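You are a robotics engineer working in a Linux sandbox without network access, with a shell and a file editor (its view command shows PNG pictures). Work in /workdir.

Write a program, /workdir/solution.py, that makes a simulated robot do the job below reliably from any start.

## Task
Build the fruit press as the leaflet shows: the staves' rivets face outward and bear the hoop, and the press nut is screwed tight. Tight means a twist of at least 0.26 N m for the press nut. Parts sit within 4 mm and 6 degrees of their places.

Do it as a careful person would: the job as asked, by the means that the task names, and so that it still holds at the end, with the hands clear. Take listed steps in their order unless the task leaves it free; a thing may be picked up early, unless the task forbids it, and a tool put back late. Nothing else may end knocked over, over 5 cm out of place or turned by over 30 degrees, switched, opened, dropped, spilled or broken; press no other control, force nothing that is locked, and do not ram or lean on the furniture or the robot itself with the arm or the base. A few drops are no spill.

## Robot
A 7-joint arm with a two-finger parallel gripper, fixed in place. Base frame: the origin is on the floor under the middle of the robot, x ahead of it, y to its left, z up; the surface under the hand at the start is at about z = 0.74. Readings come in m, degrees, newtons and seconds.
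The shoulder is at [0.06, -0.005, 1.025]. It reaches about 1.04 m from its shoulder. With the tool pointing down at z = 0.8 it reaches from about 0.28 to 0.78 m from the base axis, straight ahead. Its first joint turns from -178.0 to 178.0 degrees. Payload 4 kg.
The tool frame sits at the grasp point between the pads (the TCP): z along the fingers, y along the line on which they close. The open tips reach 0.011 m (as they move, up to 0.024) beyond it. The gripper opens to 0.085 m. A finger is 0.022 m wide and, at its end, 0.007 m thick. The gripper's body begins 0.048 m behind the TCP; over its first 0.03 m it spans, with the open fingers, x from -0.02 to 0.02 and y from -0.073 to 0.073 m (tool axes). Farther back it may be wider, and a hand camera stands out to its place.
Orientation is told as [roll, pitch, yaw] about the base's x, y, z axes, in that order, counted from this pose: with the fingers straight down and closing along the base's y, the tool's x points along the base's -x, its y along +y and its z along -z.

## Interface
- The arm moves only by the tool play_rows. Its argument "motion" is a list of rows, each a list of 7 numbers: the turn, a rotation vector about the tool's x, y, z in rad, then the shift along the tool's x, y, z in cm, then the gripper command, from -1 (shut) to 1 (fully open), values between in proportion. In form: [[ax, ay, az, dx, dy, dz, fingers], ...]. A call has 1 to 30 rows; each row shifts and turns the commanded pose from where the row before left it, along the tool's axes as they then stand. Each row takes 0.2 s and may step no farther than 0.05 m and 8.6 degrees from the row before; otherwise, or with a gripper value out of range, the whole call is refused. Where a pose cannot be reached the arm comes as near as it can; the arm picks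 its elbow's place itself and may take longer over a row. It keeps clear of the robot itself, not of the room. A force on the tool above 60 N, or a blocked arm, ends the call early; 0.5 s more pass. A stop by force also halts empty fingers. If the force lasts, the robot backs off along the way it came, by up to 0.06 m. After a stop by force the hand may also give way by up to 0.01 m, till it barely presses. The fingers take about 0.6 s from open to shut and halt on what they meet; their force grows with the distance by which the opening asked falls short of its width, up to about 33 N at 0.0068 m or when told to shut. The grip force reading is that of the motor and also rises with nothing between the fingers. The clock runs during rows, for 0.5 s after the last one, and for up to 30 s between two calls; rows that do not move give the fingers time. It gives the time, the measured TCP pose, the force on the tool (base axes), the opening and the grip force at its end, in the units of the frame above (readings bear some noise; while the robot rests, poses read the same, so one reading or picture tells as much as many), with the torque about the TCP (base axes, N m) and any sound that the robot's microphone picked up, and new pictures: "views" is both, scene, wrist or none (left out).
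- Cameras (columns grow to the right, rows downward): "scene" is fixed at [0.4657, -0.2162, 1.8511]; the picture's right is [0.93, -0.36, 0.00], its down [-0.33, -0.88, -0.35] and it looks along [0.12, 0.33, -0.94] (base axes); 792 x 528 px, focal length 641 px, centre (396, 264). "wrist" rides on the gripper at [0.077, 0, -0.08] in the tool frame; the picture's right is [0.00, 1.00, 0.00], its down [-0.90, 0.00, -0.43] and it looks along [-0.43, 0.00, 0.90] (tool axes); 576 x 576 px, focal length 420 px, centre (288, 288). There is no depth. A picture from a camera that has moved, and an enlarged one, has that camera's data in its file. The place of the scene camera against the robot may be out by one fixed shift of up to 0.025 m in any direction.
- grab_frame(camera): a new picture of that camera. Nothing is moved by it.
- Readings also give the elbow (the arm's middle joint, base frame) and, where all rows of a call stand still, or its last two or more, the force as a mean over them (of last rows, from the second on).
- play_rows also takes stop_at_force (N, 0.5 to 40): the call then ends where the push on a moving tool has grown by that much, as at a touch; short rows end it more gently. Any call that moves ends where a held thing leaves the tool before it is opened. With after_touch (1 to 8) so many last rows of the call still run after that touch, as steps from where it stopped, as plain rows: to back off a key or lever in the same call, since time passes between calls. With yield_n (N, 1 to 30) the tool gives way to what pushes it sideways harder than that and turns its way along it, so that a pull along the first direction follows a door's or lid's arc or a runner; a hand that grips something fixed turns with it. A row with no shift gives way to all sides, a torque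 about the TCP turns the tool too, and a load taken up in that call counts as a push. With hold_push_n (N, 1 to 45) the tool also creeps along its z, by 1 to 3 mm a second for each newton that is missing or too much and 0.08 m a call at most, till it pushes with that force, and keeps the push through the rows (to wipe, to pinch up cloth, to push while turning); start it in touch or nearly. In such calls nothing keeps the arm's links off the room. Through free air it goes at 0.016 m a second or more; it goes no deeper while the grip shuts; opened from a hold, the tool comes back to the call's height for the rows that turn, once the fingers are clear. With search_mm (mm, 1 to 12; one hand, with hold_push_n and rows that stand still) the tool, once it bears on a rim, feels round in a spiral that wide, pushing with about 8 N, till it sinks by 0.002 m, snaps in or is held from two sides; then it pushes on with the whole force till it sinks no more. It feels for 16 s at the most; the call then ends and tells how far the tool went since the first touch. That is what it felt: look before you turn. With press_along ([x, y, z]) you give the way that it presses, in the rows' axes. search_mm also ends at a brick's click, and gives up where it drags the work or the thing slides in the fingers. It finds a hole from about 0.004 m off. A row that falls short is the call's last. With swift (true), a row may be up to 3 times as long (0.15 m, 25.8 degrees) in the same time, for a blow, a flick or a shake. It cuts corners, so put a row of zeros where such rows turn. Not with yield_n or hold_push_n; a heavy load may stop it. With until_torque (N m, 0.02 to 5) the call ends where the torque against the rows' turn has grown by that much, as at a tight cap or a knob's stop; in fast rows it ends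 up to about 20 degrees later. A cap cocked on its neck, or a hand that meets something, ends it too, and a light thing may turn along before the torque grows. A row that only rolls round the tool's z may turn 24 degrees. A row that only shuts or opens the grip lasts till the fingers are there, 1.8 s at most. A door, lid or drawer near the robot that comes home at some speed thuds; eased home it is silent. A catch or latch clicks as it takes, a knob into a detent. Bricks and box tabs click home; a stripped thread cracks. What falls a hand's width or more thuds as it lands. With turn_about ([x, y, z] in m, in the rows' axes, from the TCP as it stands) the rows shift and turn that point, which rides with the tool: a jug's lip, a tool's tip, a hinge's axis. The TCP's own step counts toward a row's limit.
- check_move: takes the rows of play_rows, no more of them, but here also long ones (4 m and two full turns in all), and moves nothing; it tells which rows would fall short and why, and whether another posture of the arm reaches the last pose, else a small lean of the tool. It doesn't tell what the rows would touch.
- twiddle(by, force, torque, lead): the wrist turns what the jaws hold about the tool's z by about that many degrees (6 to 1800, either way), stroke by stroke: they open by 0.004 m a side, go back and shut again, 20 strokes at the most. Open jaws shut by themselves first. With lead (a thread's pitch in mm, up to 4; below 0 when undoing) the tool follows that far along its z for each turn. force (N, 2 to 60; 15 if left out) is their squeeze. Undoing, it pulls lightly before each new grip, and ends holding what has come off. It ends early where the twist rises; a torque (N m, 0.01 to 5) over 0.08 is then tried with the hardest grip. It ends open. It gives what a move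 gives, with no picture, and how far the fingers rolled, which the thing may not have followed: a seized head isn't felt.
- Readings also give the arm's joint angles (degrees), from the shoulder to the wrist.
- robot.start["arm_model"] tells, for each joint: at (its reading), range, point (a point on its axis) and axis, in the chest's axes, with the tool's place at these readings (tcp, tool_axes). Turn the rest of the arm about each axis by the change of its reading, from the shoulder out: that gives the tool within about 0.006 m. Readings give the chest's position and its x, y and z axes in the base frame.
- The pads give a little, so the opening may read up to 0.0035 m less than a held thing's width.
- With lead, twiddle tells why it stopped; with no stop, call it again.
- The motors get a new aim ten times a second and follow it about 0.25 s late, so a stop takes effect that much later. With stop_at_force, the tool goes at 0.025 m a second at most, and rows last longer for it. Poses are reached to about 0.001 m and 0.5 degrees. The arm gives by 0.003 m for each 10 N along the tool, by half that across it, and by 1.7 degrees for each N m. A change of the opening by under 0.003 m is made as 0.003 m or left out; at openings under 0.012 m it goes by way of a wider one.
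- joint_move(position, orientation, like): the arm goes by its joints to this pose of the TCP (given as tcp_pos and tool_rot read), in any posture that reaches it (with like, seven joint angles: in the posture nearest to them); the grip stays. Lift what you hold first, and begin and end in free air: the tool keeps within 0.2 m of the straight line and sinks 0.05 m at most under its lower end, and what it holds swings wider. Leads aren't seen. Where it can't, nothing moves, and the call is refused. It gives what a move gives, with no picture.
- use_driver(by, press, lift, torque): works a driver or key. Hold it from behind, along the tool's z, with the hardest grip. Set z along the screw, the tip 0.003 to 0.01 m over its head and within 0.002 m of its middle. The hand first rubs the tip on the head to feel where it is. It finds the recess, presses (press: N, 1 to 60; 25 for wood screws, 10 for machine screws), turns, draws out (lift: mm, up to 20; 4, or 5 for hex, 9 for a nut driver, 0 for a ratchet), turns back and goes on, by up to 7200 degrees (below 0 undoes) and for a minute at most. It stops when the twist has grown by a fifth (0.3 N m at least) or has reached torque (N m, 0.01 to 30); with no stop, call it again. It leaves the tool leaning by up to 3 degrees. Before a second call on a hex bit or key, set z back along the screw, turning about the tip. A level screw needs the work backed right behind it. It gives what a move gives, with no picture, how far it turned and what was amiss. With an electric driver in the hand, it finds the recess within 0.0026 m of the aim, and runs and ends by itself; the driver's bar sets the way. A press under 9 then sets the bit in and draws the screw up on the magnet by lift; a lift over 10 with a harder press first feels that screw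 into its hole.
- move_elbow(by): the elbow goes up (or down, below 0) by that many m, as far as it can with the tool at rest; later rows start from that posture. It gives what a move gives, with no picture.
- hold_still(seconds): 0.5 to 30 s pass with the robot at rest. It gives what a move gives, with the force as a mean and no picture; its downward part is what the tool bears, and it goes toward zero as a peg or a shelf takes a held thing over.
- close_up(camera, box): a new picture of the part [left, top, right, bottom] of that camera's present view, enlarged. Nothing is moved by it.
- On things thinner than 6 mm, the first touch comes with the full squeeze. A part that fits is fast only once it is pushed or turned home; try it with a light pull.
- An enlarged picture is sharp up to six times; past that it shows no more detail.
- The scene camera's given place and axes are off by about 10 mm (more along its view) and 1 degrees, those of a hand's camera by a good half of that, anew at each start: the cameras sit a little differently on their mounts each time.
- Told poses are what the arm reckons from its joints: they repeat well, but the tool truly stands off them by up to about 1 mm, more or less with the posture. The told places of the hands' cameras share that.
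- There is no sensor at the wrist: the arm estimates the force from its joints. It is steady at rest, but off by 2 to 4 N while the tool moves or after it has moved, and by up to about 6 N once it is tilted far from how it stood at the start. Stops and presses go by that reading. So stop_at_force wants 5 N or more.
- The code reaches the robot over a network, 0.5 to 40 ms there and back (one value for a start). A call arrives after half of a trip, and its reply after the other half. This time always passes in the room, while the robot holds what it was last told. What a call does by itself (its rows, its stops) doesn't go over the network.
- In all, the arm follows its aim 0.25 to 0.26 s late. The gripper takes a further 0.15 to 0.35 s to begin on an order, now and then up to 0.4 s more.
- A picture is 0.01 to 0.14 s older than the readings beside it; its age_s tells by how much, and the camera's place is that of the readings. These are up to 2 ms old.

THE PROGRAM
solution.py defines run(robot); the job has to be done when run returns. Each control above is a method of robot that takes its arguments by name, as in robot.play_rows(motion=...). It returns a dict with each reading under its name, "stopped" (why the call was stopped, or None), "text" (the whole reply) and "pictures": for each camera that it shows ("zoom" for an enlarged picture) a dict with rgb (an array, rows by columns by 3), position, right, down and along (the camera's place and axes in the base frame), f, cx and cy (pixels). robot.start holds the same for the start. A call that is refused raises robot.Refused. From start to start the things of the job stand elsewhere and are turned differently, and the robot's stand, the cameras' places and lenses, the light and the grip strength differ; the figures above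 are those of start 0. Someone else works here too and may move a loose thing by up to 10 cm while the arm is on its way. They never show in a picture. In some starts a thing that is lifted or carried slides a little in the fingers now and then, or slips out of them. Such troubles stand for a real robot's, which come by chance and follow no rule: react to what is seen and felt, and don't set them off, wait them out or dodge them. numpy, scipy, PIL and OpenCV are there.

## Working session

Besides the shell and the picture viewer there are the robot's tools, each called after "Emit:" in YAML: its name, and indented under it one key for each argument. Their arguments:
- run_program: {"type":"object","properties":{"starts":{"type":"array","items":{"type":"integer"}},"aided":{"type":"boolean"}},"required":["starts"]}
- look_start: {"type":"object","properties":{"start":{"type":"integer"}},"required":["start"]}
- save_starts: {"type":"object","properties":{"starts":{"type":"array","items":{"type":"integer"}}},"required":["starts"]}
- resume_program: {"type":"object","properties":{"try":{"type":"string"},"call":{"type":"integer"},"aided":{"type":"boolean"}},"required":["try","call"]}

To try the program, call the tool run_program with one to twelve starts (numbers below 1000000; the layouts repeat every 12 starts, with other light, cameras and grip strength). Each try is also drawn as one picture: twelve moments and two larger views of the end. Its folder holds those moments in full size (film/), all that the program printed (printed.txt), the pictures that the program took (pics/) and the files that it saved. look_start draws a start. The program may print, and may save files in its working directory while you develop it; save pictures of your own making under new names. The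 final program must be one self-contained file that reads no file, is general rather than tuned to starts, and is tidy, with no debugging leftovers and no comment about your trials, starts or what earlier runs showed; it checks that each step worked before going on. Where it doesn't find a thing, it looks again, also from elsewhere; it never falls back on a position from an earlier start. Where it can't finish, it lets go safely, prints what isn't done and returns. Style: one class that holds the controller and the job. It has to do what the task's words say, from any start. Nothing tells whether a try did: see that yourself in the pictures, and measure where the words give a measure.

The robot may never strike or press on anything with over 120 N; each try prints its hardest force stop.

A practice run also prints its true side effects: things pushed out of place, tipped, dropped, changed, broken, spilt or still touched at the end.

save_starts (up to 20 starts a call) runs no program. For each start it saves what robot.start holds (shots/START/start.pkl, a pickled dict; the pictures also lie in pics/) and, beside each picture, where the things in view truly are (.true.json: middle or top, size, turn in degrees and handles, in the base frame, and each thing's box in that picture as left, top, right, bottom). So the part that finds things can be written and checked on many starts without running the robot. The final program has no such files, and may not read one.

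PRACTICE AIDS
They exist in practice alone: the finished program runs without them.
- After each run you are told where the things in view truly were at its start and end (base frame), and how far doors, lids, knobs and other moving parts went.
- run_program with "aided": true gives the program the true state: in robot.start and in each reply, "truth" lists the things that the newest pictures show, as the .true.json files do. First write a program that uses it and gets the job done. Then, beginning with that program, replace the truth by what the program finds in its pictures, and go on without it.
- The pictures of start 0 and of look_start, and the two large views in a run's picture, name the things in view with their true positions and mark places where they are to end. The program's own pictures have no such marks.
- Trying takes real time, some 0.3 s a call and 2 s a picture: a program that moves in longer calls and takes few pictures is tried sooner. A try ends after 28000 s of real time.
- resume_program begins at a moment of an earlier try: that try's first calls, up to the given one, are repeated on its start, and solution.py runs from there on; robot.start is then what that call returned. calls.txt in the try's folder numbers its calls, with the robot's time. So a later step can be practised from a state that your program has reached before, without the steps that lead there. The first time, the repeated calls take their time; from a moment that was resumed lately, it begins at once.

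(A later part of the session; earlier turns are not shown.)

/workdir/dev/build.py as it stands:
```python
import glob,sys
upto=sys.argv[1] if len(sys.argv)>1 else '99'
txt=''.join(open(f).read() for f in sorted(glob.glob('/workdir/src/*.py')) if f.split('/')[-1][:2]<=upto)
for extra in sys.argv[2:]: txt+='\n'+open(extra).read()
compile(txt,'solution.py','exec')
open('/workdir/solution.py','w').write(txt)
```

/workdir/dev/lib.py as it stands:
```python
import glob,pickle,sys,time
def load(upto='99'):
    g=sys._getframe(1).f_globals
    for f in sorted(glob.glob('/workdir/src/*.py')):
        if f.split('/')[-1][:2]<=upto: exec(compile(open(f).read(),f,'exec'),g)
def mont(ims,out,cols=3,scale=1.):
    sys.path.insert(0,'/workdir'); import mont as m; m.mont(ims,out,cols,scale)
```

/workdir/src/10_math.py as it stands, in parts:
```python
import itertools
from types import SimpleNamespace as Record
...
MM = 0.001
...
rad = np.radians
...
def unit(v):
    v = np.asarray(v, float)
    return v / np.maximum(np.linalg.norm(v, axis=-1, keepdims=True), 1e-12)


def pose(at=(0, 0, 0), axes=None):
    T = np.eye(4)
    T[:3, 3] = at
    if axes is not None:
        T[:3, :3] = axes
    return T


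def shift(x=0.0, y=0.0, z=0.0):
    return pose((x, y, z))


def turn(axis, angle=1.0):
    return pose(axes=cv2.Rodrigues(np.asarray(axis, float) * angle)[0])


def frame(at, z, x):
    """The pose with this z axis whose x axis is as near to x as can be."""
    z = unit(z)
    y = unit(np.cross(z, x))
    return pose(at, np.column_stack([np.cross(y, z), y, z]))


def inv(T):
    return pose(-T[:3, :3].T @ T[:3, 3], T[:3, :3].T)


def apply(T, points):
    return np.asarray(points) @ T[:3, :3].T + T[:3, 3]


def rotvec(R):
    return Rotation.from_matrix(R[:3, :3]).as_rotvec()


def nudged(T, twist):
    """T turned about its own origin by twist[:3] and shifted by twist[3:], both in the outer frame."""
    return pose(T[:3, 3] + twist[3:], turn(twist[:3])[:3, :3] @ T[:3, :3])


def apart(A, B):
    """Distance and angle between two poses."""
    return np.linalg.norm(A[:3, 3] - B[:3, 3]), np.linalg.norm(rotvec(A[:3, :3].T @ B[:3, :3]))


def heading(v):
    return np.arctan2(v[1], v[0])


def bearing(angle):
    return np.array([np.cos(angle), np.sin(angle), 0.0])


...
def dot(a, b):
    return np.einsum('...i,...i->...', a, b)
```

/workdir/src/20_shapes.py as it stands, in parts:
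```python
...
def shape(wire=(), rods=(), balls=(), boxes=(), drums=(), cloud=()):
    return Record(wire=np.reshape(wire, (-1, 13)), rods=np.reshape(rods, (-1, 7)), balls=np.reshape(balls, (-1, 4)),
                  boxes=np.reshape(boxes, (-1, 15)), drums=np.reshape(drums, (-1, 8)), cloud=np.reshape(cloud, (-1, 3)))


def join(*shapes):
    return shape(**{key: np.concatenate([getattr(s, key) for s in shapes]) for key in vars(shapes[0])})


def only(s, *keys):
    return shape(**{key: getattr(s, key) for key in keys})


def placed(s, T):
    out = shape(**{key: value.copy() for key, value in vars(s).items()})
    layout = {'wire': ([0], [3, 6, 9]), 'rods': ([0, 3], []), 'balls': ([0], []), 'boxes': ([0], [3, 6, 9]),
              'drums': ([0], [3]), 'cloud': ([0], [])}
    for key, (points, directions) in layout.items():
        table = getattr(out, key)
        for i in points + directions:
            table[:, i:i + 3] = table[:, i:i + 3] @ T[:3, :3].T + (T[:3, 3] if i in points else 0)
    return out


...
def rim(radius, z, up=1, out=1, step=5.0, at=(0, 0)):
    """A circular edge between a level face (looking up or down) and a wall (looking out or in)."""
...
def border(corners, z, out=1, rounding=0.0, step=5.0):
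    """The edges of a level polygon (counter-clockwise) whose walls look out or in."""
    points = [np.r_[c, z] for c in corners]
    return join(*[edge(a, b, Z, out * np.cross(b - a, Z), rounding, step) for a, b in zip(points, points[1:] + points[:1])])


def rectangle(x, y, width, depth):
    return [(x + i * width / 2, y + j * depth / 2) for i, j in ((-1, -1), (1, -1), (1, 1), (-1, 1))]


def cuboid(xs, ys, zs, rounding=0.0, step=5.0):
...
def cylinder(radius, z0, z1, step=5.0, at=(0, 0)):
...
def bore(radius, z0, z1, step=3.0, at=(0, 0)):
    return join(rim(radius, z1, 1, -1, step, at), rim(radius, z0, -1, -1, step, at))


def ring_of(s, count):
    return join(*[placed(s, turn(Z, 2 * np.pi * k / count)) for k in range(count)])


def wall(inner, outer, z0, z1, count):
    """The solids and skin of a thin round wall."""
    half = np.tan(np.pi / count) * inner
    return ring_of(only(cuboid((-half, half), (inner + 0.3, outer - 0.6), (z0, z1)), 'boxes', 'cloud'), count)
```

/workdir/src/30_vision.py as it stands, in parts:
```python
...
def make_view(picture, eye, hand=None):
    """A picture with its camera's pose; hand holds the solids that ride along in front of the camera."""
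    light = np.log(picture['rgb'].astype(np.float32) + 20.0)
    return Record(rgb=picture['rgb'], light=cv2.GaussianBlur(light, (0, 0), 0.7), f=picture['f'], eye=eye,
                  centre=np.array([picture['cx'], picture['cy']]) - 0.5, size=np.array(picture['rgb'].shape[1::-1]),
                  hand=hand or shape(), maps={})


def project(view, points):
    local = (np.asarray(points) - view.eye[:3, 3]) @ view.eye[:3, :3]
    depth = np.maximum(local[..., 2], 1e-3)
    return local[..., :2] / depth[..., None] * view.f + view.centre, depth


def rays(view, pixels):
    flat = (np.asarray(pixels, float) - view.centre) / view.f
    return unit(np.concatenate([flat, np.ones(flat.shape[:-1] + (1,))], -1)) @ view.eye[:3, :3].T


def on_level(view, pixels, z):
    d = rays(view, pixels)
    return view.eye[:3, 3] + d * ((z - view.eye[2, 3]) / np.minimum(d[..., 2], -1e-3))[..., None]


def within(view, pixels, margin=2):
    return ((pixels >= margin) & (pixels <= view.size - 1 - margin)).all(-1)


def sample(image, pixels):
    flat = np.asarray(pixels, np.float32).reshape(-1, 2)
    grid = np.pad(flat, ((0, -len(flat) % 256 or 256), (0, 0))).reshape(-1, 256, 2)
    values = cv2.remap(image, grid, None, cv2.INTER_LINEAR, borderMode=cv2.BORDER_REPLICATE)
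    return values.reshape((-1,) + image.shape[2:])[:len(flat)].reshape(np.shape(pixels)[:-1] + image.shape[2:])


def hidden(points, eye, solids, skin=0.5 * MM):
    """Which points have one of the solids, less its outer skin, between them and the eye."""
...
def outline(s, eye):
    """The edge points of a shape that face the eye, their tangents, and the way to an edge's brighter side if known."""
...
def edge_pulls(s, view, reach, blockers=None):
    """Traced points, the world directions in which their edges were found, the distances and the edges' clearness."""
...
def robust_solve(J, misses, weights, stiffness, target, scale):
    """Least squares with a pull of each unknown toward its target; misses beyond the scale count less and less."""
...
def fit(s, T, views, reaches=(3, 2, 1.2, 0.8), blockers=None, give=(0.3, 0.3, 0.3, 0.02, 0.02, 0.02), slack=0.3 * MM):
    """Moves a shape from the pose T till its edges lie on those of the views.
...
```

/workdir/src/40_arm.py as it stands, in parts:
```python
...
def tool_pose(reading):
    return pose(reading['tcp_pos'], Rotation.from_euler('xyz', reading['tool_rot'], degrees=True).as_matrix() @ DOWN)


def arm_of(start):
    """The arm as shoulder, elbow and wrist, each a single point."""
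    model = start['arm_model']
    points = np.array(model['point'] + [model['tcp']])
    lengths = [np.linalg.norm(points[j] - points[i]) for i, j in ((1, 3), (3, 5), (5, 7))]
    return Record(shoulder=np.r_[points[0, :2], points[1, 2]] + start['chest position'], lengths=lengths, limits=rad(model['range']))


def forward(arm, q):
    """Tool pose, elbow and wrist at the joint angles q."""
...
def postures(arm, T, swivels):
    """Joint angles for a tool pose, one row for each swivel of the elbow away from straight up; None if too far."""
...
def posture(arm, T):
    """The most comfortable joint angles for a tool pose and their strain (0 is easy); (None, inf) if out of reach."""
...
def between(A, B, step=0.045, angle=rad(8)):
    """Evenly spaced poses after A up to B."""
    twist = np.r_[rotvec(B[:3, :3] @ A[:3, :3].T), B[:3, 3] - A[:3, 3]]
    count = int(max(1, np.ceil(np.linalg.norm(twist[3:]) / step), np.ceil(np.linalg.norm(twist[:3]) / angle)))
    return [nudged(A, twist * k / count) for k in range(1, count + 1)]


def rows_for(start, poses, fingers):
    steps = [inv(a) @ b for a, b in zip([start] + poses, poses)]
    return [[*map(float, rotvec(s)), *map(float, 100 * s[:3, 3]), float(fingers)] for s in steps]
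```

```bash
cd /workdir
cat > src/25_things.py <<'E'

# ---------------------------------------------------------------- the press, its parts and the hand
# The press's frame: origin in the middle of the socket ring's top, x along the board toward the washer's stand,
# y away from the spout. Every part's frame has its origin in the middle and z up as the part is fitted.

TABLE, BOARD, RACK_TOP, PAN_FLOOR, SPINDLE_TOP = -69 * MM, -58 * MM, -42 * MM, -20 * MM, 154 * MM
BOARD_HALF = np.array([430, 165]) * MM
SOCKET_RADIUS = 61.5 * MM
RACK_SLOTS = [(-273 + 56 * k, y) for y in (5, 95) for k in range(-2, 3)]
RIVET = np.array([0, 7.5, 25]) * MM


def decagon(apothem):
    return [bearing(np.pi / 5 * k)[:2] * apothem / np.cos(np.pi / 10) for k in range(10)]


RING = join(border(decagon(70.4), 0), border(decagon(52.6), 0, -1), ring_of(border(rectangle(0, 61.5, 30.8, 9.8), 0, -1), 10),
            rim(100, -6, step=8), rim(97, -6, out=-1, step=8), only(cylinder(7, -20, 154), 'rods', 'drums', 'cloud'))
RACKS = join(*[cuboid((-410, -136), (y - 14, y + 14), (-58, -42), 1, 8) for y in (5, 95)],
             *[border(rectangle(x, y, 32.5, 11), -42, -1) for x, y in RACK_SLOTS])
BOARD_EDGE = border(rectangle(0, 0, 860, 330), -58, step=12)
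PRESS = join(RING, RACKS, BOARD_EDGE, cylinder(6.5, -58, -40, at=(-360, -95)), cuboid((368, 388), (-95, -55), (-58, -50), 1),
             shape(cloud=border(rectangle(0, 0, 860, 330), -58, step=4).wire[:, :3]),
             ring_of(only(cuboid((-17, 17), (52.6, 70.4), (-20, 0)), 'cloud'), 10), wall(97, 100, -28, -6, 32),
             only(cylinder(98, -28, -20), 'drums', 'cloud'), only(cuboid((-5, 5), (-134, -98), (-40, -20)), 'boxes', 'cloud'),
             ring_of(only(cuboid((-10, 10), (80, 114), (-58, -46)), 'boxes', 'cloud'), 3),
             only(cuboid((-430, 430), (-165, 165), (-69, -58), 1, 500), 'boxes'))

SLAT = cuboid((-15, 15), (-4.5, 4.5), (-55, 55), 1.7, 4)
RIVET_HEAD = placed(cylinder(3.5, 4.5, 10.5, 2), shift(z=RIVET[2]) @ turn(X, -np.pi / 2))
NUT_ARM = join(only(placed(cylinder(5, 16, 46), shift(z=5 * MM) @ turn(Y, np.pi / 2)), 'rods', 'drums', 'cloud'),
               only(cylinder(8, -3, 13, at=(54, 0)), 'cloud'), shape(balls=np.array([54, 0, 5, 8.8]) * MM))
SHAPES = {
    'drain tube': join(cylinder(13, -42.5, 42.5, 3), bore(7.7, -42.5, 42.5)),
    'stave': join(SLAT, RIVET_HEAD),
    'hoop': join(only(cylinder(72, -9, 9, 7), 'wire', 'rods'), bore(68.8, -9, 9, 7), wall(68.8, 72, -9, 9, 24),
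                 ring_of(cuboid((71, 98), (-6, 6), (-9, 9), 1.7, 4), 2)),
    'plate': join(cylinder(54, -16, -4), cylinder(16, -4, 16, 3), bore(7.5, -16, 16),
                  *[cylinder(3, -4, 3, 2, (x, y)) for x in (-15, 15) for y in (-32, 32)]),
    'block': join(cuboid((-27, 27), (-11, 11), (-18, 18), 1.7, 4), *[bore(3.6, -18, 18, 2, (x, 0)) for x in (-15, 15)]),
    'thrust disc': join(cylinder(29, -6, 6, 4), bore(7.4, -6, 6)),
    'washer': join(cylinder(18, -1.5, 1.5, 3), bore(7.6, -1.5, 1.5)),
    'press nut': join(cylinder(16, -15, 15, 3), bore(7.5, -15, 15), ring_of(NUT_ARM, 2)),
}
COUNTS = {'drain tube': 1, 'stave': 10, 'hoop': 1, 'plate': 1, 'block': 2, 'thrust disc': 1, 'washer': 1, 'press nut': 1}

FULL_OPENING = 85.2 * MM


def fingertip(opening):
    """How far the fingertips reach beyond the TCP."""
    return np.sqrt((56.7 * MM) ** 2 - (opening / 2 - 5.5 * MM) ** 2) - 32 * MM


def block_of(xs, ys, zs):
    low, high = np.array([xs, ys, zs], float).T * MM
    return shape(boxes=np.r_[(low + high) / 2, np.eye(3).ravel(), (high - low) / 2])


@functools.cache
def hand_shape(opening_mm):
    """The gripper with its cameras and the wrist, in the tool's frame."""
    pad, tip = opening_mm / 2, fingertip(opening_mm * MM) / MM
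    crank = rad(38 - 0.48 * opening_mm)

    def link(a, b, half_width):
        a, b = np.array([0, *a]), np.array([0, *b])
        half = np.linalg.norm(b - a) / 2 + 4
        return placed(block_of((-half_width, half_width), (-6, 6), (-half, half)), frame((a + b) / 2 * MM, b - a, X))

    finger = join(block_of((-11, 11), (pad, pad + 7), (tip - 38, tip)), block_of((-7.5, 7.5), (pad + 7, pad + 13.5), (tip - 38, tip - 6)),
                  link((pad + 8, tip - 44), (pad + 27, tip - 49), 14), link((pad + 6, tip - 54), (13, -80), 19.5),
                  link((pad + 27, tip - 50), (30.6 + 32 * np.cos(crank), -85 + 32 * np.sin(crank)), 14))
    return join(ring_of(finger, 2), block_of((-20, 20), (-26, 26), (-70, -48)), block_of((-20, 20), (-44, 44), (-100, -64)),
                block_of((-14, 14), (-66, 66), (-96, -72)), block_of((-57, -32), (-15, 15), (-122, -80)),
                block_of((62, 98), (-15, 15), (-120, -82)), block_of((30, 75), (-8, 8), (-135, -100)),
                block_of((25, 76), (-46, 46), (-172, -134)),
                shape(drums=[np.r_[0, 0, -0.148, Z, 0.050, 0.039], np.r_[0, 0, -0.275, Z, 0.077, 0.050]]))


def hand_at(opening):
    return hand_shape(int(round(min(opening, FULL_OPENING) / MM)))


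def distances(points, solids):
    """From each point to the nearest of the solids; below zero inside one."""
    best = np.full(len(points), 9.0)
    if len(solids.boxes):
        axes = solids.boxes[:, 3:12].reshape(-1, 3, 3)
        over = np.abs(axes @ points.T - axes @ solids.boxes[:, :3, None]) - solids.boxes[:, 12:, None]
        best = (np.sqrt((np.maximum(over, 0) ** 2).sum(1)) + np.minimum(over.max(1), 0)).min(0)
    for drum in solids.drums:
        d = points - drum[:3]
        along = d @ drum[3:6]
        a, b = np.abs(along) - drum[6], np.sqrt(np.maximum(dot(d, d) - along ** 2, 0)) - drum[7]
        best = np.minimum(best, np.hypot(np.maximum(a, 0), np.maximum(b, 0)) + np.minimum(np.maximum(a, b), 0))
    return best


def corners(solids):
    """Points that span the solids."""
    signs = np.array(list(itertools.product((-1, 1), repeat=3)))
    points = [box[:3] + (signs * box[12:]) @ box[3:12].reshape(3, 3) for box in solids.boxes]
    for drum in solids.drums:
        ring = [np.r_[bearing(a)[:2] * drum[7], z * drum[6]] for a in np.arange(12) * np.pi / 6 for z in (-1, 1)]
        points.append(apply(frame(drum[:3], drum[3:6], (0.8, 0.5, 0.3)), ring))
    return np.concatenate(points)


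def ground(press, points):
    """Height of the board or the table under each point."""
    local = apply(inv(press), points)
    return press[2, 3] + np.where((np.abs(local[..., :2]) < BOARD_HALF).all(-1), BOARD, TABLE)


def clearance(solids, T, cloud, press, horizon=0.05):
    """How near the solids, set at the pose T, come to the cloud or the ground, up to the horizon."""
    if not hasattr(solids, 'span'):
        solids.span = corners(solids)
    span = apply(T, solids.span)
    gap = min(horizon, (span[:, 2] - ground(press, span)).min())
    near = cloud[((cloud > span.min(0) - horizon) & (cloud < span.max(0) + horizon)).all(1)]
    near = apply(inv(T), near)
    near = near[((near > solids.span.min(0) - horizon) & (near < solids.span.max(0) + horizon)).all(1)]
    return min(gap, distances(near, solids).min()) if len(near) else gap

E
sed -i 's/^import itertools/import functools\nimport itertools/' src/10_math.py
python3 - <<'E'
s=open('/workdir/src/20_shapes.py').read()
s=s.replace("""def join(*shapes):
    return shape(**{key: np.concatenate([getattr(s, key) for s in shapes]) for key in vars(shapes[0])})""","""# For each table of a shape: the columns at which points start, and those at which directions start.
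LAYOUT = {'wire': ([0], [3, 6, 9]), 'rods': ([0, 3], []), 'balls': ([0], []), 'boxes': ([0], [3, 6, 9]),
          'drums': ([0], [3]), 'cloud': ([0], [])}


def join(*shapes):
    return shape(**{key: np.concatenate([getattr(s, key) for s in shapes]) for key in LAYOUT}) if shapes else shape()""")
s=s.replace("""    out = shape(**{key: value.copy() for key, value in vars(s).items()})
    layout = {'wire': ([0], [3, 6, 9]), 'rods': ([0, 3], []), 'balls': ([0], []), 'boxes': ([0], [3, 6, 9]),
              'drums': ([0], [3]), 'cloud': ([0], [])}
    for key, (points, directions) in layout.items():""","""    out = shape(**{key: getattr(s, key).copy() for key in LAYOUT})
    for key, (points, directions) in LAYOUT.items():""")
open('/workdir/src/20_shapes.py','w').write(s)
E
cat > src/32_search.py <<'E'

def hand_mask(view):
    """True where the hand does not cover the picture."""
    if 'free' not in view.maps:
        grid = np.stack(np.meshgrid(np.arange(3, view.size[0], 6), np.arange(3, view.size[1], 6)), -1)
        covered = hidden(view.eye[:3, 3] + 3.0 * rays(view, grid).reshape(-1, 3), view.eye[:3, 3], view.hand, -2 * MM)
        covered = cv2.dilate(covered.reshape(grid.shape[:2]).astype(np.uint8), np.ones((3, 3), np.uint8))
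        view.maps['free'] = cv2.resize(1 - covered, tuple(view.size), interpolation=cv2.INTER_NEAREST)
    return view.maps['free']


def edge_field(view, blur):
    """Thinned edges as (cos, sin) of twice their normal's angle, weighted by clearness and spread by blur pixels."""
    if 'edges' not in view.maps:
        smooth = cv2.GaussianBlur(view.light, (0, 0), 0.6)
        grey = smooth.mean(2, keepdims=True)
        channels = np.concatenate([grey, 1.15 * (smooth - grey)], 2)
        gx, gy = (cv2.Sobel(channels, cv2.CV_32F, *order, scale=0.25) for order in ((1, 0), (0, 1)))
        field = cv2.GaussianBlur(np.stack([dot(gx, gx) - dot(gy, gy), 2 * dot(gx, gy)], -1), (0, 0), 0.7)
        size = np.sqrt(np.hypot(field[..., 0], field[..., 1]))
        angle = np.arctan2(field[..., 1], field[..., 0]) / 2
        grid = np.stack(np.meshgrid(*[np.arange(n, dtype=np.float32) for n in view.size]), -1)
        step = np.stack([np.cos(angle), np.sin(angle)], -1)
        ridge = (size >= sample(size, grid + step)) & (size > sample(size, grid - step))
        clear = np.maximum(size - 1.5 * np.median(size), 0)
        weight = ridge * hand_mask(view) * clear / (clear + 0.03) / np.abs(step).max(-1) / (size ** 2 + 1e-9)
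        view.maps['edges'] = (field * weight[..., None]).astype(np.float16)
    blur = max(1, round(blur))
    if blur not in view.maps:
        field = cv2.GaussianBlur(view.maps['edges'].astype(np.float32), (0, 0), blur) * np.float32(2.5 * blur)
        view.maps[blur] = field / np.maximum(np.hypot(field[..., :1], field[..., 1:]), 1)
    return view.maps[blur]


def support(view, points, tangents, tolerance):
    """How well an edge of the picture runs through each point along its tangent (0 to 1), and whether it is in view."""
    pixels, depth = project(view, points)
    along = project(view, points + tangents * 1e-3)[0] - pixels
    seen = within(view, pixels) & (sample(hand_mask(view), pixels) > 0)
    if not seen.any():
        return np.zeros(seen.shape), seen
    field = sample(edge_field(view, tolerance * view.f / np.median(depth[seen][::7])), pixels)
    x, y = along[..., 0], along[..., 1]
    agree = np.maximum(field[..., 0] * (y * y - x * x) - field[..., 1] * 2 * x * y, 0) / (x * x + y * y + 1e-12)
    return seen * agree ** 3 / (dot(field, field) + 1e-6), seen


def rate(s, T, views, twists, tolerance, blockers=None, samples=70):
    """Edge support of a shape at T nudged by each of the twists."""
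    here = placed(only(s, 'wire', 'rods', 'balls', 'boxes', 'drums'), T)
    turns = Rotation.from_rotvec(twists[:, :3]).as_matrix().transpose(0, 2, 1)
    total, count = np.zeros(len(twists)), np.full(len(twists), 10.0)
    for view in views:
        eye = view.eye[:3, 3]
        points, tangents, _ = outline(here, eye)
        keep = ~hidden(points, eye, here)
        if blockers is not None:
            keep[keep] = ~hidden(points[keep], eye, blockers)
        keep = np.flatnonzero(keep)[::max(1, keep.sum() // samples)]
        if len(keep):
            value, seen = support(view, (points[keep] - T[:3, 3]) @ turns + T[:3, 3] + twists[:, None, 3:], tangents[keep] @ turns, tolerance)
            total, count = total + value.sum(1), count + seen.sum(1)
    return total / count


def twist_grid(rx=(0,), ry=(0,), rz=(0,), x=(0,), y=(0,), z=(0,)):
    return np.stack(np.meshgrid(rx, ry, rz, x, y, z), -1).reshape(-1, 6).astype(float)


def best_of(s, T, views, twists, tolerance, blockers=None):
    scores = np.concatenate([rate(s, T, views, twists[i:i + 4000], tolerance, blockers) for i in range(0, len(twists), 4000)])
    return nudged(T, twists[np.argmax(scores)]), scores.max()


def steps(limit, step):
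    return np.arange(-round(limit / step), round(limit / step) + 1) * step


LEVEL = (1e-5, 1e-5, 0.3, 0.02, 0.02, 0.02)


def find_ring(view, T, radius):
    """The socket ring's pose in one view, up to a tenth of a turn, searched for within a radius of T."""
    coarse = join(rim(98.5, -6, step=14), rim(72, 0, step=14), rim(53.5, 0, step=14))
    T, _ = best_of(coarse, T, [view], twist_grid(x=steps(radius, 0.004), y=steps(radius, 0.004), z=steps(0.015, 0.015)), 0.003)
    toward = unit(view.eye[:3, 3] - T[:3, 3])
    twists = twist_grid(rz=rad(steps(18, 3)), x=steps(0.006, 0.002), y=steps(0.006, 0.002), z=steps(0.024, 0.006))
    twists[:, 3:] += np.outer(twists[:, 5], toward - Z)
    T, _ = best_of(RING, T, [view], twists, 0.0012)
    return fit(RING, T, [view], (2, 1.5, 1.2, 1.0, 0.8, 0.8), give=(0.02, 0.02) + LEVEL[2:], slack=1e-6)


def calibrate(s, T, views, mount, reaches):
    """Finds the camera's true mount on the hand and the level pose T of a shape that all the views show."""
    for reach in reaches:
        here, rows, misses, weights = placed(s, T), [], [], []
        for i, view in enumerate(views):
            view.eye = view.tool @ mount
            points, ways, miss, clear = edge_pulls(here, view, reach * MM)
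            shifts = np.zeros((len(points), len(views), 3))
            shifts[:, i] = ways
            axes = view.eye[:3, :3]
            rows.append(np.c_[np.cross(points - T[:3, 3], ways), ways, -np.cross(points - view.eye[:3, 3], ways) @ axes,
                              -ways @ axes, shifts.reshape(len(points), 3 * len(views))])
            misses.append(miss)
            weights.append(clear ** 2)
        stiffness = np.r_[LEVEL, [0.02] * 3, [0.01] * 3, [0.25 * MM] * 3 * len(views)] ** -2.0
        x = robust_solve(np.concatenate(rows), np.concatenate(misses), np.concatenate(weights), stiffness, 0, 0.5 * reach * MM)
        T, mount = nudged(T, x[:6]), mount @ nudged(np.eye(4), x[6:12])
    for view in views:
        view.eye = view.tool @ mount
        view.maps.clear()
    return T, mount


def rough_mount(views, rings, mount):
    """The mount under which the ring, found in each view alone, comes to lie in one place; and that place."""
    rows = [np.c_[np.eye(3), -view.eye[:3, :3]] for view in views]
    prior = np.c_[np.zeros((3, 3)), 0.05 * np.eye(3)]
    x = np.linalg.lstsq(np.concatenate(rows + [prior]), np.concatenate([ring[:3, 3] for ring in rings] + [np.zeros(3)]), rcond=None)[0]
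    yaw = np.angle(sum(np.exp(10j * heading(ring[:3, 0])) for ring in rings)) / 10
    return pose(x[:3]) @ turn(Z, yaw), mount @ shift(*x[3:])

E
cat > src/50_class.py <<'E'

class Trouble(Exception):
    """A step did not go as it should; the job looks again and goes on."""


class PressBuilder:
    """Drives the arm and builds the fruit press."""

    def __init__(self, robot):
        self.robot = robot
        self.arm = arm_of(robot.start)
        self.reading = robot.start
        self.aim = self.tool
        self.fingers = 1.0
        picture = robot.start['pictures']['wrist']
        self.told_axes = self.tool[:3, :3].T @ camera_pose(picture)[:3, :3]
        self.mount = inv(self.tool) @ camera_pose(picture)
        self.press = None
        self.surroundings = shape()
        self.parts = []
        self.held = None
        self.views = []

    # ------------------------------------------------------------ moving

    @property
    def tool(self):
        return tool_pose(self.reading)

    @property
    def force(self):
        return np.array(self.reading['wrist_force'])

    def play(self, poses, free=True, **options):
        """Runs through the poses; returns whether all were played. In free air the aim is trimmed to the readings."""
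        for i in range(0, len(poses), 30):
            batch = poses[i:i + 30]
            self.reading = self.robot.play_rows(motion=rows_for(self.aim, batch, self.fingers), **options)
            distance, angle = apart(batch[-1], self.tool)
            if self.reading['stopped'] or distance > 0.015 or angle > rad(3):
                self.aim = self.tool
                return False
            self.aim = batch[-1]
        if free:
            self.aim = nudged(self.aim, 0.25 * twist_between(self.aim, self.tool))
        return True

    def glide(self, T, step=0.03, **options):
        """A straight move."""
        return self.play(between(self.aim, T, step), **options)

    def set_opening(self, opening):
        self.fingers = float(np.clip(2 * opening / FULL_OPENING - 1, -1, 1))

    def grip(self, opening):
        self.set_opening(opening)
        self.play([self.aim], free=False)

    def world(self, but=()):
        """Everything that stands still, as one shape."""
        things = [placed(SHAPES[p.kind], p.T) for p in self.parts if p is not self.held and not any(p is b for b in but)]
        return join(placed(PRESS, self.press), self.surroundings, *things)

    def load(self):
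        """The solids that move with the tool."""
        hand = join(hand_at(self.reading['width']), hand_at((self.fingers + 1) / 2 * FULL_OPENING))
        return join(hand, placed(only(SHAPES[self.held.kind], 'boxes', 'drums'), self.held.in_hand)) if self.held else hand

    def joints(self):
        """The joint angles of the arm's simple model at the present aim."""
        now = rad(self.reading['joint angles'])
        options = postures(self.arm, self.aim, rad(steps(90, 3)))
        if options is None:
            return now
        options = np.r_[options, options * (1, 1, 1, 1, 1, -1, 1) + np.pi * np.array([0, 0, 0, 0, 1, 0, 1])]
        options += np.round((now - options) / (2 * np.pi)) * 2 * np.pi
        return options[np.argmin(np.linalg.norm(options - now, axis=1))]

    def route(self, start, goal, solids, cloud):
        """Poses along a clear path between two postures, raised at the shoulder as far as needed; None if there is none."""
        first, last = forward(self.arm, start)[0], forward(self.arm, goal)[0]
        ends = [(T, clearance(solids, T, cloud, self.press)) for T in (first, last)]
        for rise, ramp in ((0, 0.3), (0.12, 0.3), (0.24, 0.25), (0.24, 0.08), (0.4, 0.25), (0.4, 0.08), (0.6, 0.12)):
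            def at(s):
                along = np.clip((s - 0.6 * (0.3 - ramp)) / (1 - 1.2 * (0.3 - ramp)), 0, 1)
                lift = rise * np.sin(np.pi / 2 * min(1, s / 0.3, (1 - s) / 0.3))
                return forward(self.arm, start + (goal - start) * along - lift * np.eye(7)[1])[0]

            poses, s, gap = [first], 0.0, ends[0][1]
            while s < 1 and len(poses) < 200:
                step = min(1 - s, 0.25)
                while True:
                    T = at(s + step)
                    excess = stride(poses[-1], T, np.clip(gap, 0.012, 0.045))
                    if excess <= 1:
                        break
                    step *= 0.93 / excess
                s, gap = s + step, clearance(solids, T, cloud, self.press)
                poses.append(T)
                if gap < min([0.028] + [g - 0.002 + 0.15 * apart(T, end)[0] for end, g in ends]):
                    break
            else:
                if s >= 1:
                    return poses[1:]
        return None

    def travel(self, T):
        """Goes to a pose by a clear path."""
        goal, _ = posture(self.arm, T)
        if goal is None:
            raise Trouble('a pose is out of reach')
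        for _ in range(3):
            poses = self.route(self.joints(), goal, self.load(), self.world().cloud)
            if poses is None:
                raise Trouble('there is no clear path')
            if apart(self.aim, poses[0])[0] > 0.048 or apart(self.aim, poses[0])[1] > rad(8.5):
                poses = between(self.aim, poses[0]) + poses[1:]
            if self.play(poses):
                return
            if self.reading['stopped']:
                raise Trouble('the arm was stopped: ' + str(self.reading['stopped']))
        raise Trouble('the arm falls short of a pose')

    def reachable(self, T, solids, cloud, margin):
        return posture(self.arm, T)[0] is not None and clearance(solids, T, cloud, self.press, margin + MM) >= margin

    # ------------------------------------------------------------ looking

    def snap(self, box=None):
        """A wrist picture, or an enlarged part of it."""
        if box is None:
            picture = self.robot.grab_frame(camera='wrist')['pictures']['wrist']
        else:
            picture = self.robot.close_up(camera='wrist', box=box)['pictures']['zoom']
        tool = pose(self.reading['tcp_pos'], camera_pose(picture)[:3, :3] @ self.told_axes.T)
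        view = make_view(picture, tool @ self.mount, placed(hand_at(self.reading['width']), tool))
        view.tool = tool
        return view

    def viewpoint(self, target, distance, azimuth, slant, roll):
        """The tool pose that shows the target, above the fingers in the picture, from this direction."""
        out = bearing(azimuth) * np.sin(slant) + Z * np.cos(slant)
        eye = frame(target + out * distance, -out, bearing(azimuth - np.pi / 2)) @ turn(Z, roll) @ turn(X, rad(-9))
        return eye @ inv(self.mount)

    def visit(self, poses):
        """Goes to each pose that can be reached, the nearest first, and yields there."""
        left = [(T, posture(self.arm, T)[0]) for T in poses]
        while left:
            now = rad(self.reading['joint angles'])
            T, _ = left.pop(int(np.argmin([effort(now, q) for _, q in left])))
            try:
                self.travel(T)
            except Trouble:
                continue
            yield T

    def choose_views(self, points, aims, distance, count, slants=(30,), blockers=None, known=()):
        """Up to count viewpoints that, with the known views, show the points from as many sides as can be."""
        sides = np.array([bearing(a) for a in np.arange(8) * np.pi / 4])
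        focal = self.robot.start['pictures']['wrist']['f'] / self.robot.start['pictures']['wrist']['cx']

        def worth(eye):
            local = apply(inv(eye), points)
            u, v = (local[:, :2] / np.maximum(local[:, 2:], 1e-3) * focal).T
            seen = (np.abs(u) < 0.92) & (v > -0.92) & ((v < 0.15) | ((v < 0.75) & (np.abs(u) < 0.35)))
            if blockers is not None:
                seen &= ~hidden(points, eye[:3, 3], blockers)
            out = eye[:3, 3] - points
            sharp = np.minimum(distance / np.linalg.norm(out, axis=1), 1) ** 2
            return (seen * sharp)[:, None] * np.clip(0.25 + unit(out) @ sides.T / 0.5, 0.1, 1)

        options = []
        for aim, azimuth, slant, roll in itertools.product(aims, np.arange(10) * np.pi / 5, slants, np.arange(4) * np.pi / 2):
            T = self.viewpoint(aim, distance, azimuth, rad(slant), roll)
            q, strain = posture(self.arm, T)
            if q is not None and strain < 1.2:
                options.append((T, q, worth(T @ self.mount)))
        solids, cloud = self.load(), self.world().cloud
        have = sum((worth(view.eye) for view in known), np.zeros((len(points), 8)))
        chosen, postures_so_far = [], [rad(self.reading['joint angles'])]
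        while options and len(chosen) < count:
            gains = [(np.exp(-have) * (1 - np.exp(-w))).sum() / (1 + 0.12 * min(effort(q, p) for p in postures_so_far)) for _, q, w in options]
            for i in np.argsort(gains)[::-1]:
                T, q, w = options[i]
                options[i] = None
                if clearance(solids, T, cloud, self.press) > 0.03:
                    chosen.append(T)
                    postures_so_far.append(q)
                    have = have + w
                    break
            options = [option for option in options if option is not None]
        return chosen

    def locate_press(self):
        """Finds the press and, from several views of it, the wrist camera's true place on the hand."""
        picture = self.robot.start['pictures']['scene']
        scene = make_view(picture, camera_pose(picture))
        guesses = red_places(scene, TABLE_GUESS + 0.05) + [0.6 * bearing(a) + Z * (TABLE_GUESS + 0.05) for a in rad([0, 30, -30, 60, -60])]
        for guess in guesses:
            self.press = shift(guess[0], guess[1], TABLE_GUESS - TABLE)
            self.surroundings = unexplored(self.press)
            for _ in self.visit(self.choose_views(self.press[None, :3, 3], [self.press[:3, 3]], 0.48, 1, (15, 25))):
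                view = self.snap()
                ring, found = find_ring(view, self.press, 0.14)
                if found > 0.6 and self.measure_press(ring):
                    return
        raise Trouble('the press is not to be seen')

    def measure_press(self, ring):
        self.press = pose(ring[:3, 3]) @ turn(Z, heading(ring[:3, 0]))
        self.surroundings = unexplored(self.press)
        centre, solids, cloud = self.press[:3, 3], self.load(), self.world().cloud
        back, poses = heading(-centre), []
        for azimuth, slant, roll in ((0, 40, 180), (-70, 32, 180), (70, 32, 180), (100, 32, 0), (-100, 32, 0), (180, 18, 0), (30, 30, 0)):
            options = [self.viewpoint(centre, d, back + rad(azimuth), rad(slant - less), rad(roll)) for d in (0.36, 0.41) for less in (0, 12)]
            poses += [T for T in options if self.reachable(T, solids, cloud, 0.03)][:1]
        views, rings, wide = [], [], []
        for _ in self.visit(poses):
            wide.append(self.snap())
            view = self.snap(zoom_box(wide[-1], centre, 0.115))
            ring, found = find_ring(view, self.press, 0.028)
            if found > 0.6:
                views.append(view)
                rings.append(ring)
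        if len(views) < 4:
            return False
        T, mount = rough_mount(views, rings, self.mount)
        T, mount = calibrate(RING, T, views, mount, (3, 2.5, 2, 1.5, 1.2, 1, 0.8))
        for view in wide:
            view.eye = view.tool @ mount
        turns = [T @ turn(Z, k * np.pi / 5) for k in range(10)]
        T = max(turns, key=lambda T: rate(join(RACKS, BOARD_EDGE), T, wide, np.zeros((1, 6)), 1.5 * MM)[0])
        self.press, self.mount = calibrate(PRESS, T, views + wide, mount, (1.5, 1.2, 1, 0.8, 0.7))
        self.views = wide
        return all(fit(RING, self.press, [view], (0.8,), give=[1e-5] * 6)[1] > 0.7 for view in views)

    def survey(self):
        """Pictures of the board and the table round it from many sides."""
        points = apply(self.press, [(x, y, BOARD) for x in steps(0.55, 0.05) for y in steps(0.25, 0.05) + 0.04 if x < 0.05 or (y < 0.2 and round(x / 0.05) % 2)])
        aims = apply(self.press, [(x, y, BOARD) for x in steps(0.45, 0.15) for y in (-0.1, 0.04, 0.18)])
        for _ in self.visit(self.choose_views(points, aims, 0.40, 16, known=self.views)):
            self.views.append(self.snap())

E
cat >> src/40_arm.py <<'E'

def twist_between(A, B):
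    return np.r_[rotvec(B[:3, :3] @ A[:3, :3].T), B[:3, 3] - A[:3, 3]]


def stride(A, B, step):
    """The move from A to B as a share of what one row may do, if no point of the hand is to go much beyond step."""
    distance, angle = apart(A, B)
    return max(distance / step, angle / min(rad(8), step / 0.12))


def effort(q1, q2):
    return (np.abs(q1 - q2) * (1.6, 1.6, 0.3, 1, 0.7, 1, 1)).max()

E
python3 - <<'E'
s=open('/workdir/src/40_arm.py').read()
s=s.replace("    twist = np.r_[rotvec(B[:3, :3] @ A[:3, :3].T), B[:3, 3] - A[:3, 3]]\n    count","    twist = twist_between(A, B)\n    count")
open('/workdir/src/40_arm.py','w').write(s)
s=open('/workdir/src/30_vision.py').read()
s=s.replace("def project(view, points):","""def camera_pose(picture):
    return frame(picture['position'], picture['along'], picture['right'])


def project(view, points):""")
s=s.replace("def sample(image","""def zoom_box(view, point, radius):
    \"\"\"The square of a picture that holds a ball of this radius round the point.\"\"\"
    pixel, depth = project(view, point)
    half = int(np.clip(radius * view.f / depth, 50, view.size.min() // 2))
    u, v = np.clip(np.round(pixel), half, view.size - half)
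    return [int(u - half), int(v - half), int(u + half), int(v + half)]


def sample(image""")
open('/workdir/src/30_vision.py','w').write(s)
E
cat > src/34_find.py <<'E'

# ---------------------------------------------------------------- finding things

TABLE_GUESS = 0.74


def red_places(view, z):
    """Middles of the red patches in a view, taken to be at the height z, the largest first."""
    red, green, blue = np.moveaxis(view.light, 2, 0)
    mask = cv2.morphologyEx((red - green > 0.62).astype(np.uint8), cv2.MORPH_CLOSE, np.ones((9, 9), np.uint8))
    _, _, stats, middles = cv2.connectedComponentsWithStats(mask)
    places = [on_level(view, middles[i], z) for i in np.argsort(-stats[:, 4]) if i and stats[i, 4] > 100]
    return [p for p in places if 0.35 < np.hypot(p[0], p[1]) < 0.85][:3]


def unexplored(press):
    """A lid over all that may stand about before it has been looked at: high beyond the board, low over it."""
    away = heading(press[:3, 3])
    spots = np.array([(x, y) for x in steps(0.45, 0.015) for y in steps(0.7, 0.015)])
    height = np.where(spots[:, 0] > 0.2, 0.3, 0.13) + TABLE
    return shape(cloud=apply(pose(press[:3, 3]) @ turn(Z, away), np.c_[spots, height]))

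E
cat > dev/t_survey.py <<'E'
import time,pickle
def dumpviews(views): return [dict(rgb=v.rgb,f=v.f,centre=v.centre,eye=v.eye,tool=getattr(v,'tool',None),hand=vars(v.hand)) for v in views]
def run(robot):
    t=time.time();B=PressBuilder(robot);m0=B.mount
    truth={}
    class Spy:
        start=robot.start;Refused=robot.Refused
        def __getattr__(s,n):
            def f(**k):
                r=getattr(robot,n)(**k)
                for th in r.get('truth') or []: truth[th['name'],tuple(th['centre'])]=th
                if r.get('stopped'): print('stopped',r['stopped'])
                return r
            return f
    B.robot=Spy()
    B.locate_press()
    d=inv(m0)@B.mount
    print('press',np.round(B.press[:3,3],4),round(np.degrees(heading(B.press[:3,0])),2),'mount',np.round(d[:3,3]*1000,1),np.round(np.degrees(rotvec(d)),2),len(B.views),'t',round(time.time()-t),B.reading['clock'])
    B.survey()
    print(len(B.views),'t',round(time.time()-t),B.reading['clock'])
    sc=robot.grab_frame(camera='scene')['pictures']['scene']
    pickle.dump(dict(views=dumpviews(B.views),press=B.press,mount=B.mount,truth=list(truth.values()),scene=sc,reading={k:v for k,v in B.reading.items() if k not in('pictures','truth')}),open('survey.pkl','wb'))
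E
python3 dev/build.py 50 dev/t_survey.py; cd dev; cat > t0.py <<'E'
from lib import *
t=time.time();load('50');print(time.time()-t,len(PRESS.cloud),len(PRESS.wire),len(PRESS.boxes))
for s in range(12):
    st=pickle.load(open(f'/workdir/shots/{s}/start.pkl','rb'));p=st['pictures']['scene']
    print(s,np.round(red_places(make_view(p,camera_pose(p)),.79),2).tolist())
B=PressBuilder(Record(start=st));B.press=shift(.4,.35,.809);B.surroundings=unexplored(B.press)
t=time.time();v=B.choose_views(B.press[None,:3,3],[B.press[:3,3]],.48,1,(15,25));print(time.time()-t,v)
t=time.time();r=B.route(B.joints(),posture(B.arm,v[0])[0],B.load(),B.world().cloud);print(time.time()-t,len(r))
p=st['pictures']['wrist'];st=pickle.load(open(f'/workdir/shots/0/start.pkl','rb'));p=st['pictures']['wrist']
t=time.time();print(find_ring(make_view(p,camera_pose(p),placed(hand_at(.085),tool_pose(st))),shift(.55,.2,.809),.14),time.time()-t)
E
python3 t0.py
```

```text
0.31975579261779785 9679 1236 40
0 [[0.59, 0.16, 0.79]]
1 [[0.6, 0.22, 0.79], [0.83, 0.17, 0.79]]
2 [[0.51, 0.02, 0.79], [0.69, -0.29, 0.79], [0.62, 0.04, 0.79]]
3 [[0.51, 0.28, 0.79], [0.78, -0.11, 0.79], [0.78, 0.16, 0.79]]
4 [[0.59, -0.05, 0.79], [0.76, -0.3, 0.79], [0.64, -0.46, 0.79]]
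5 [[0.49, -0.3, 0.79], [0.41, -0.6, 0.79], [0.2, -0.65, 0.79]]
6 [[0.38, -0.39, 0.79], [0.27, -0.66, 0.79], [0.17, -0.54, 0.79]]
7 [[0.54, 0.38, 0.79], [0.8, 0.27, 0.79], [0.7, 0.23, 0.79]]
8 [[0.49, 0.23, 0.79], [0.75, 0.12, 0.79], [0.64, 0.14, 0.79]]
9 [[0.54, 0.32, 0.79], [0.79, 0.16, 0.79], [0.68, 0.23, 0.79]]
10 [[0.62, -0.13, 0.79], [0.71, -0.4, 0.79], [0.63, -0.4, 0.79]]
11 [[0.36, 0.4, 0.79], [0.65, 0.25, 0.79], [0.68, 0.11, 0.79]]
0.0195770263671875 [array([[-2.31817221e-01,  9.51032736e-01, -2.04444396e-01,
         4.62350301e-01],
       [ 7.12780688e-01,  3.09090087e-01,  6.29608615e-01,
         1.53658360e-01],
       [ 6.61970140e-01,  2.30101879e-04, -7.49530173e-01,
         1.13314124e+00],
       [ 0.00000000e+00,  0.00000000e+00,  0.00000000e+00,
         1.00000000e+00]])]
0.010324954986572266 11
(array([[ 0.95105652,  0.30901699,  0.        ,  0.40844623],
       [-0.30901699,  0.95105652,  0.        ,  0.04572274],
       [ 0.        ,  0.        ,  1.        ,  0.77191566],
       [ 0.        ,  0.        ,  0.        ,  1.        ]]), 0.0) 0.20918869972229004
```

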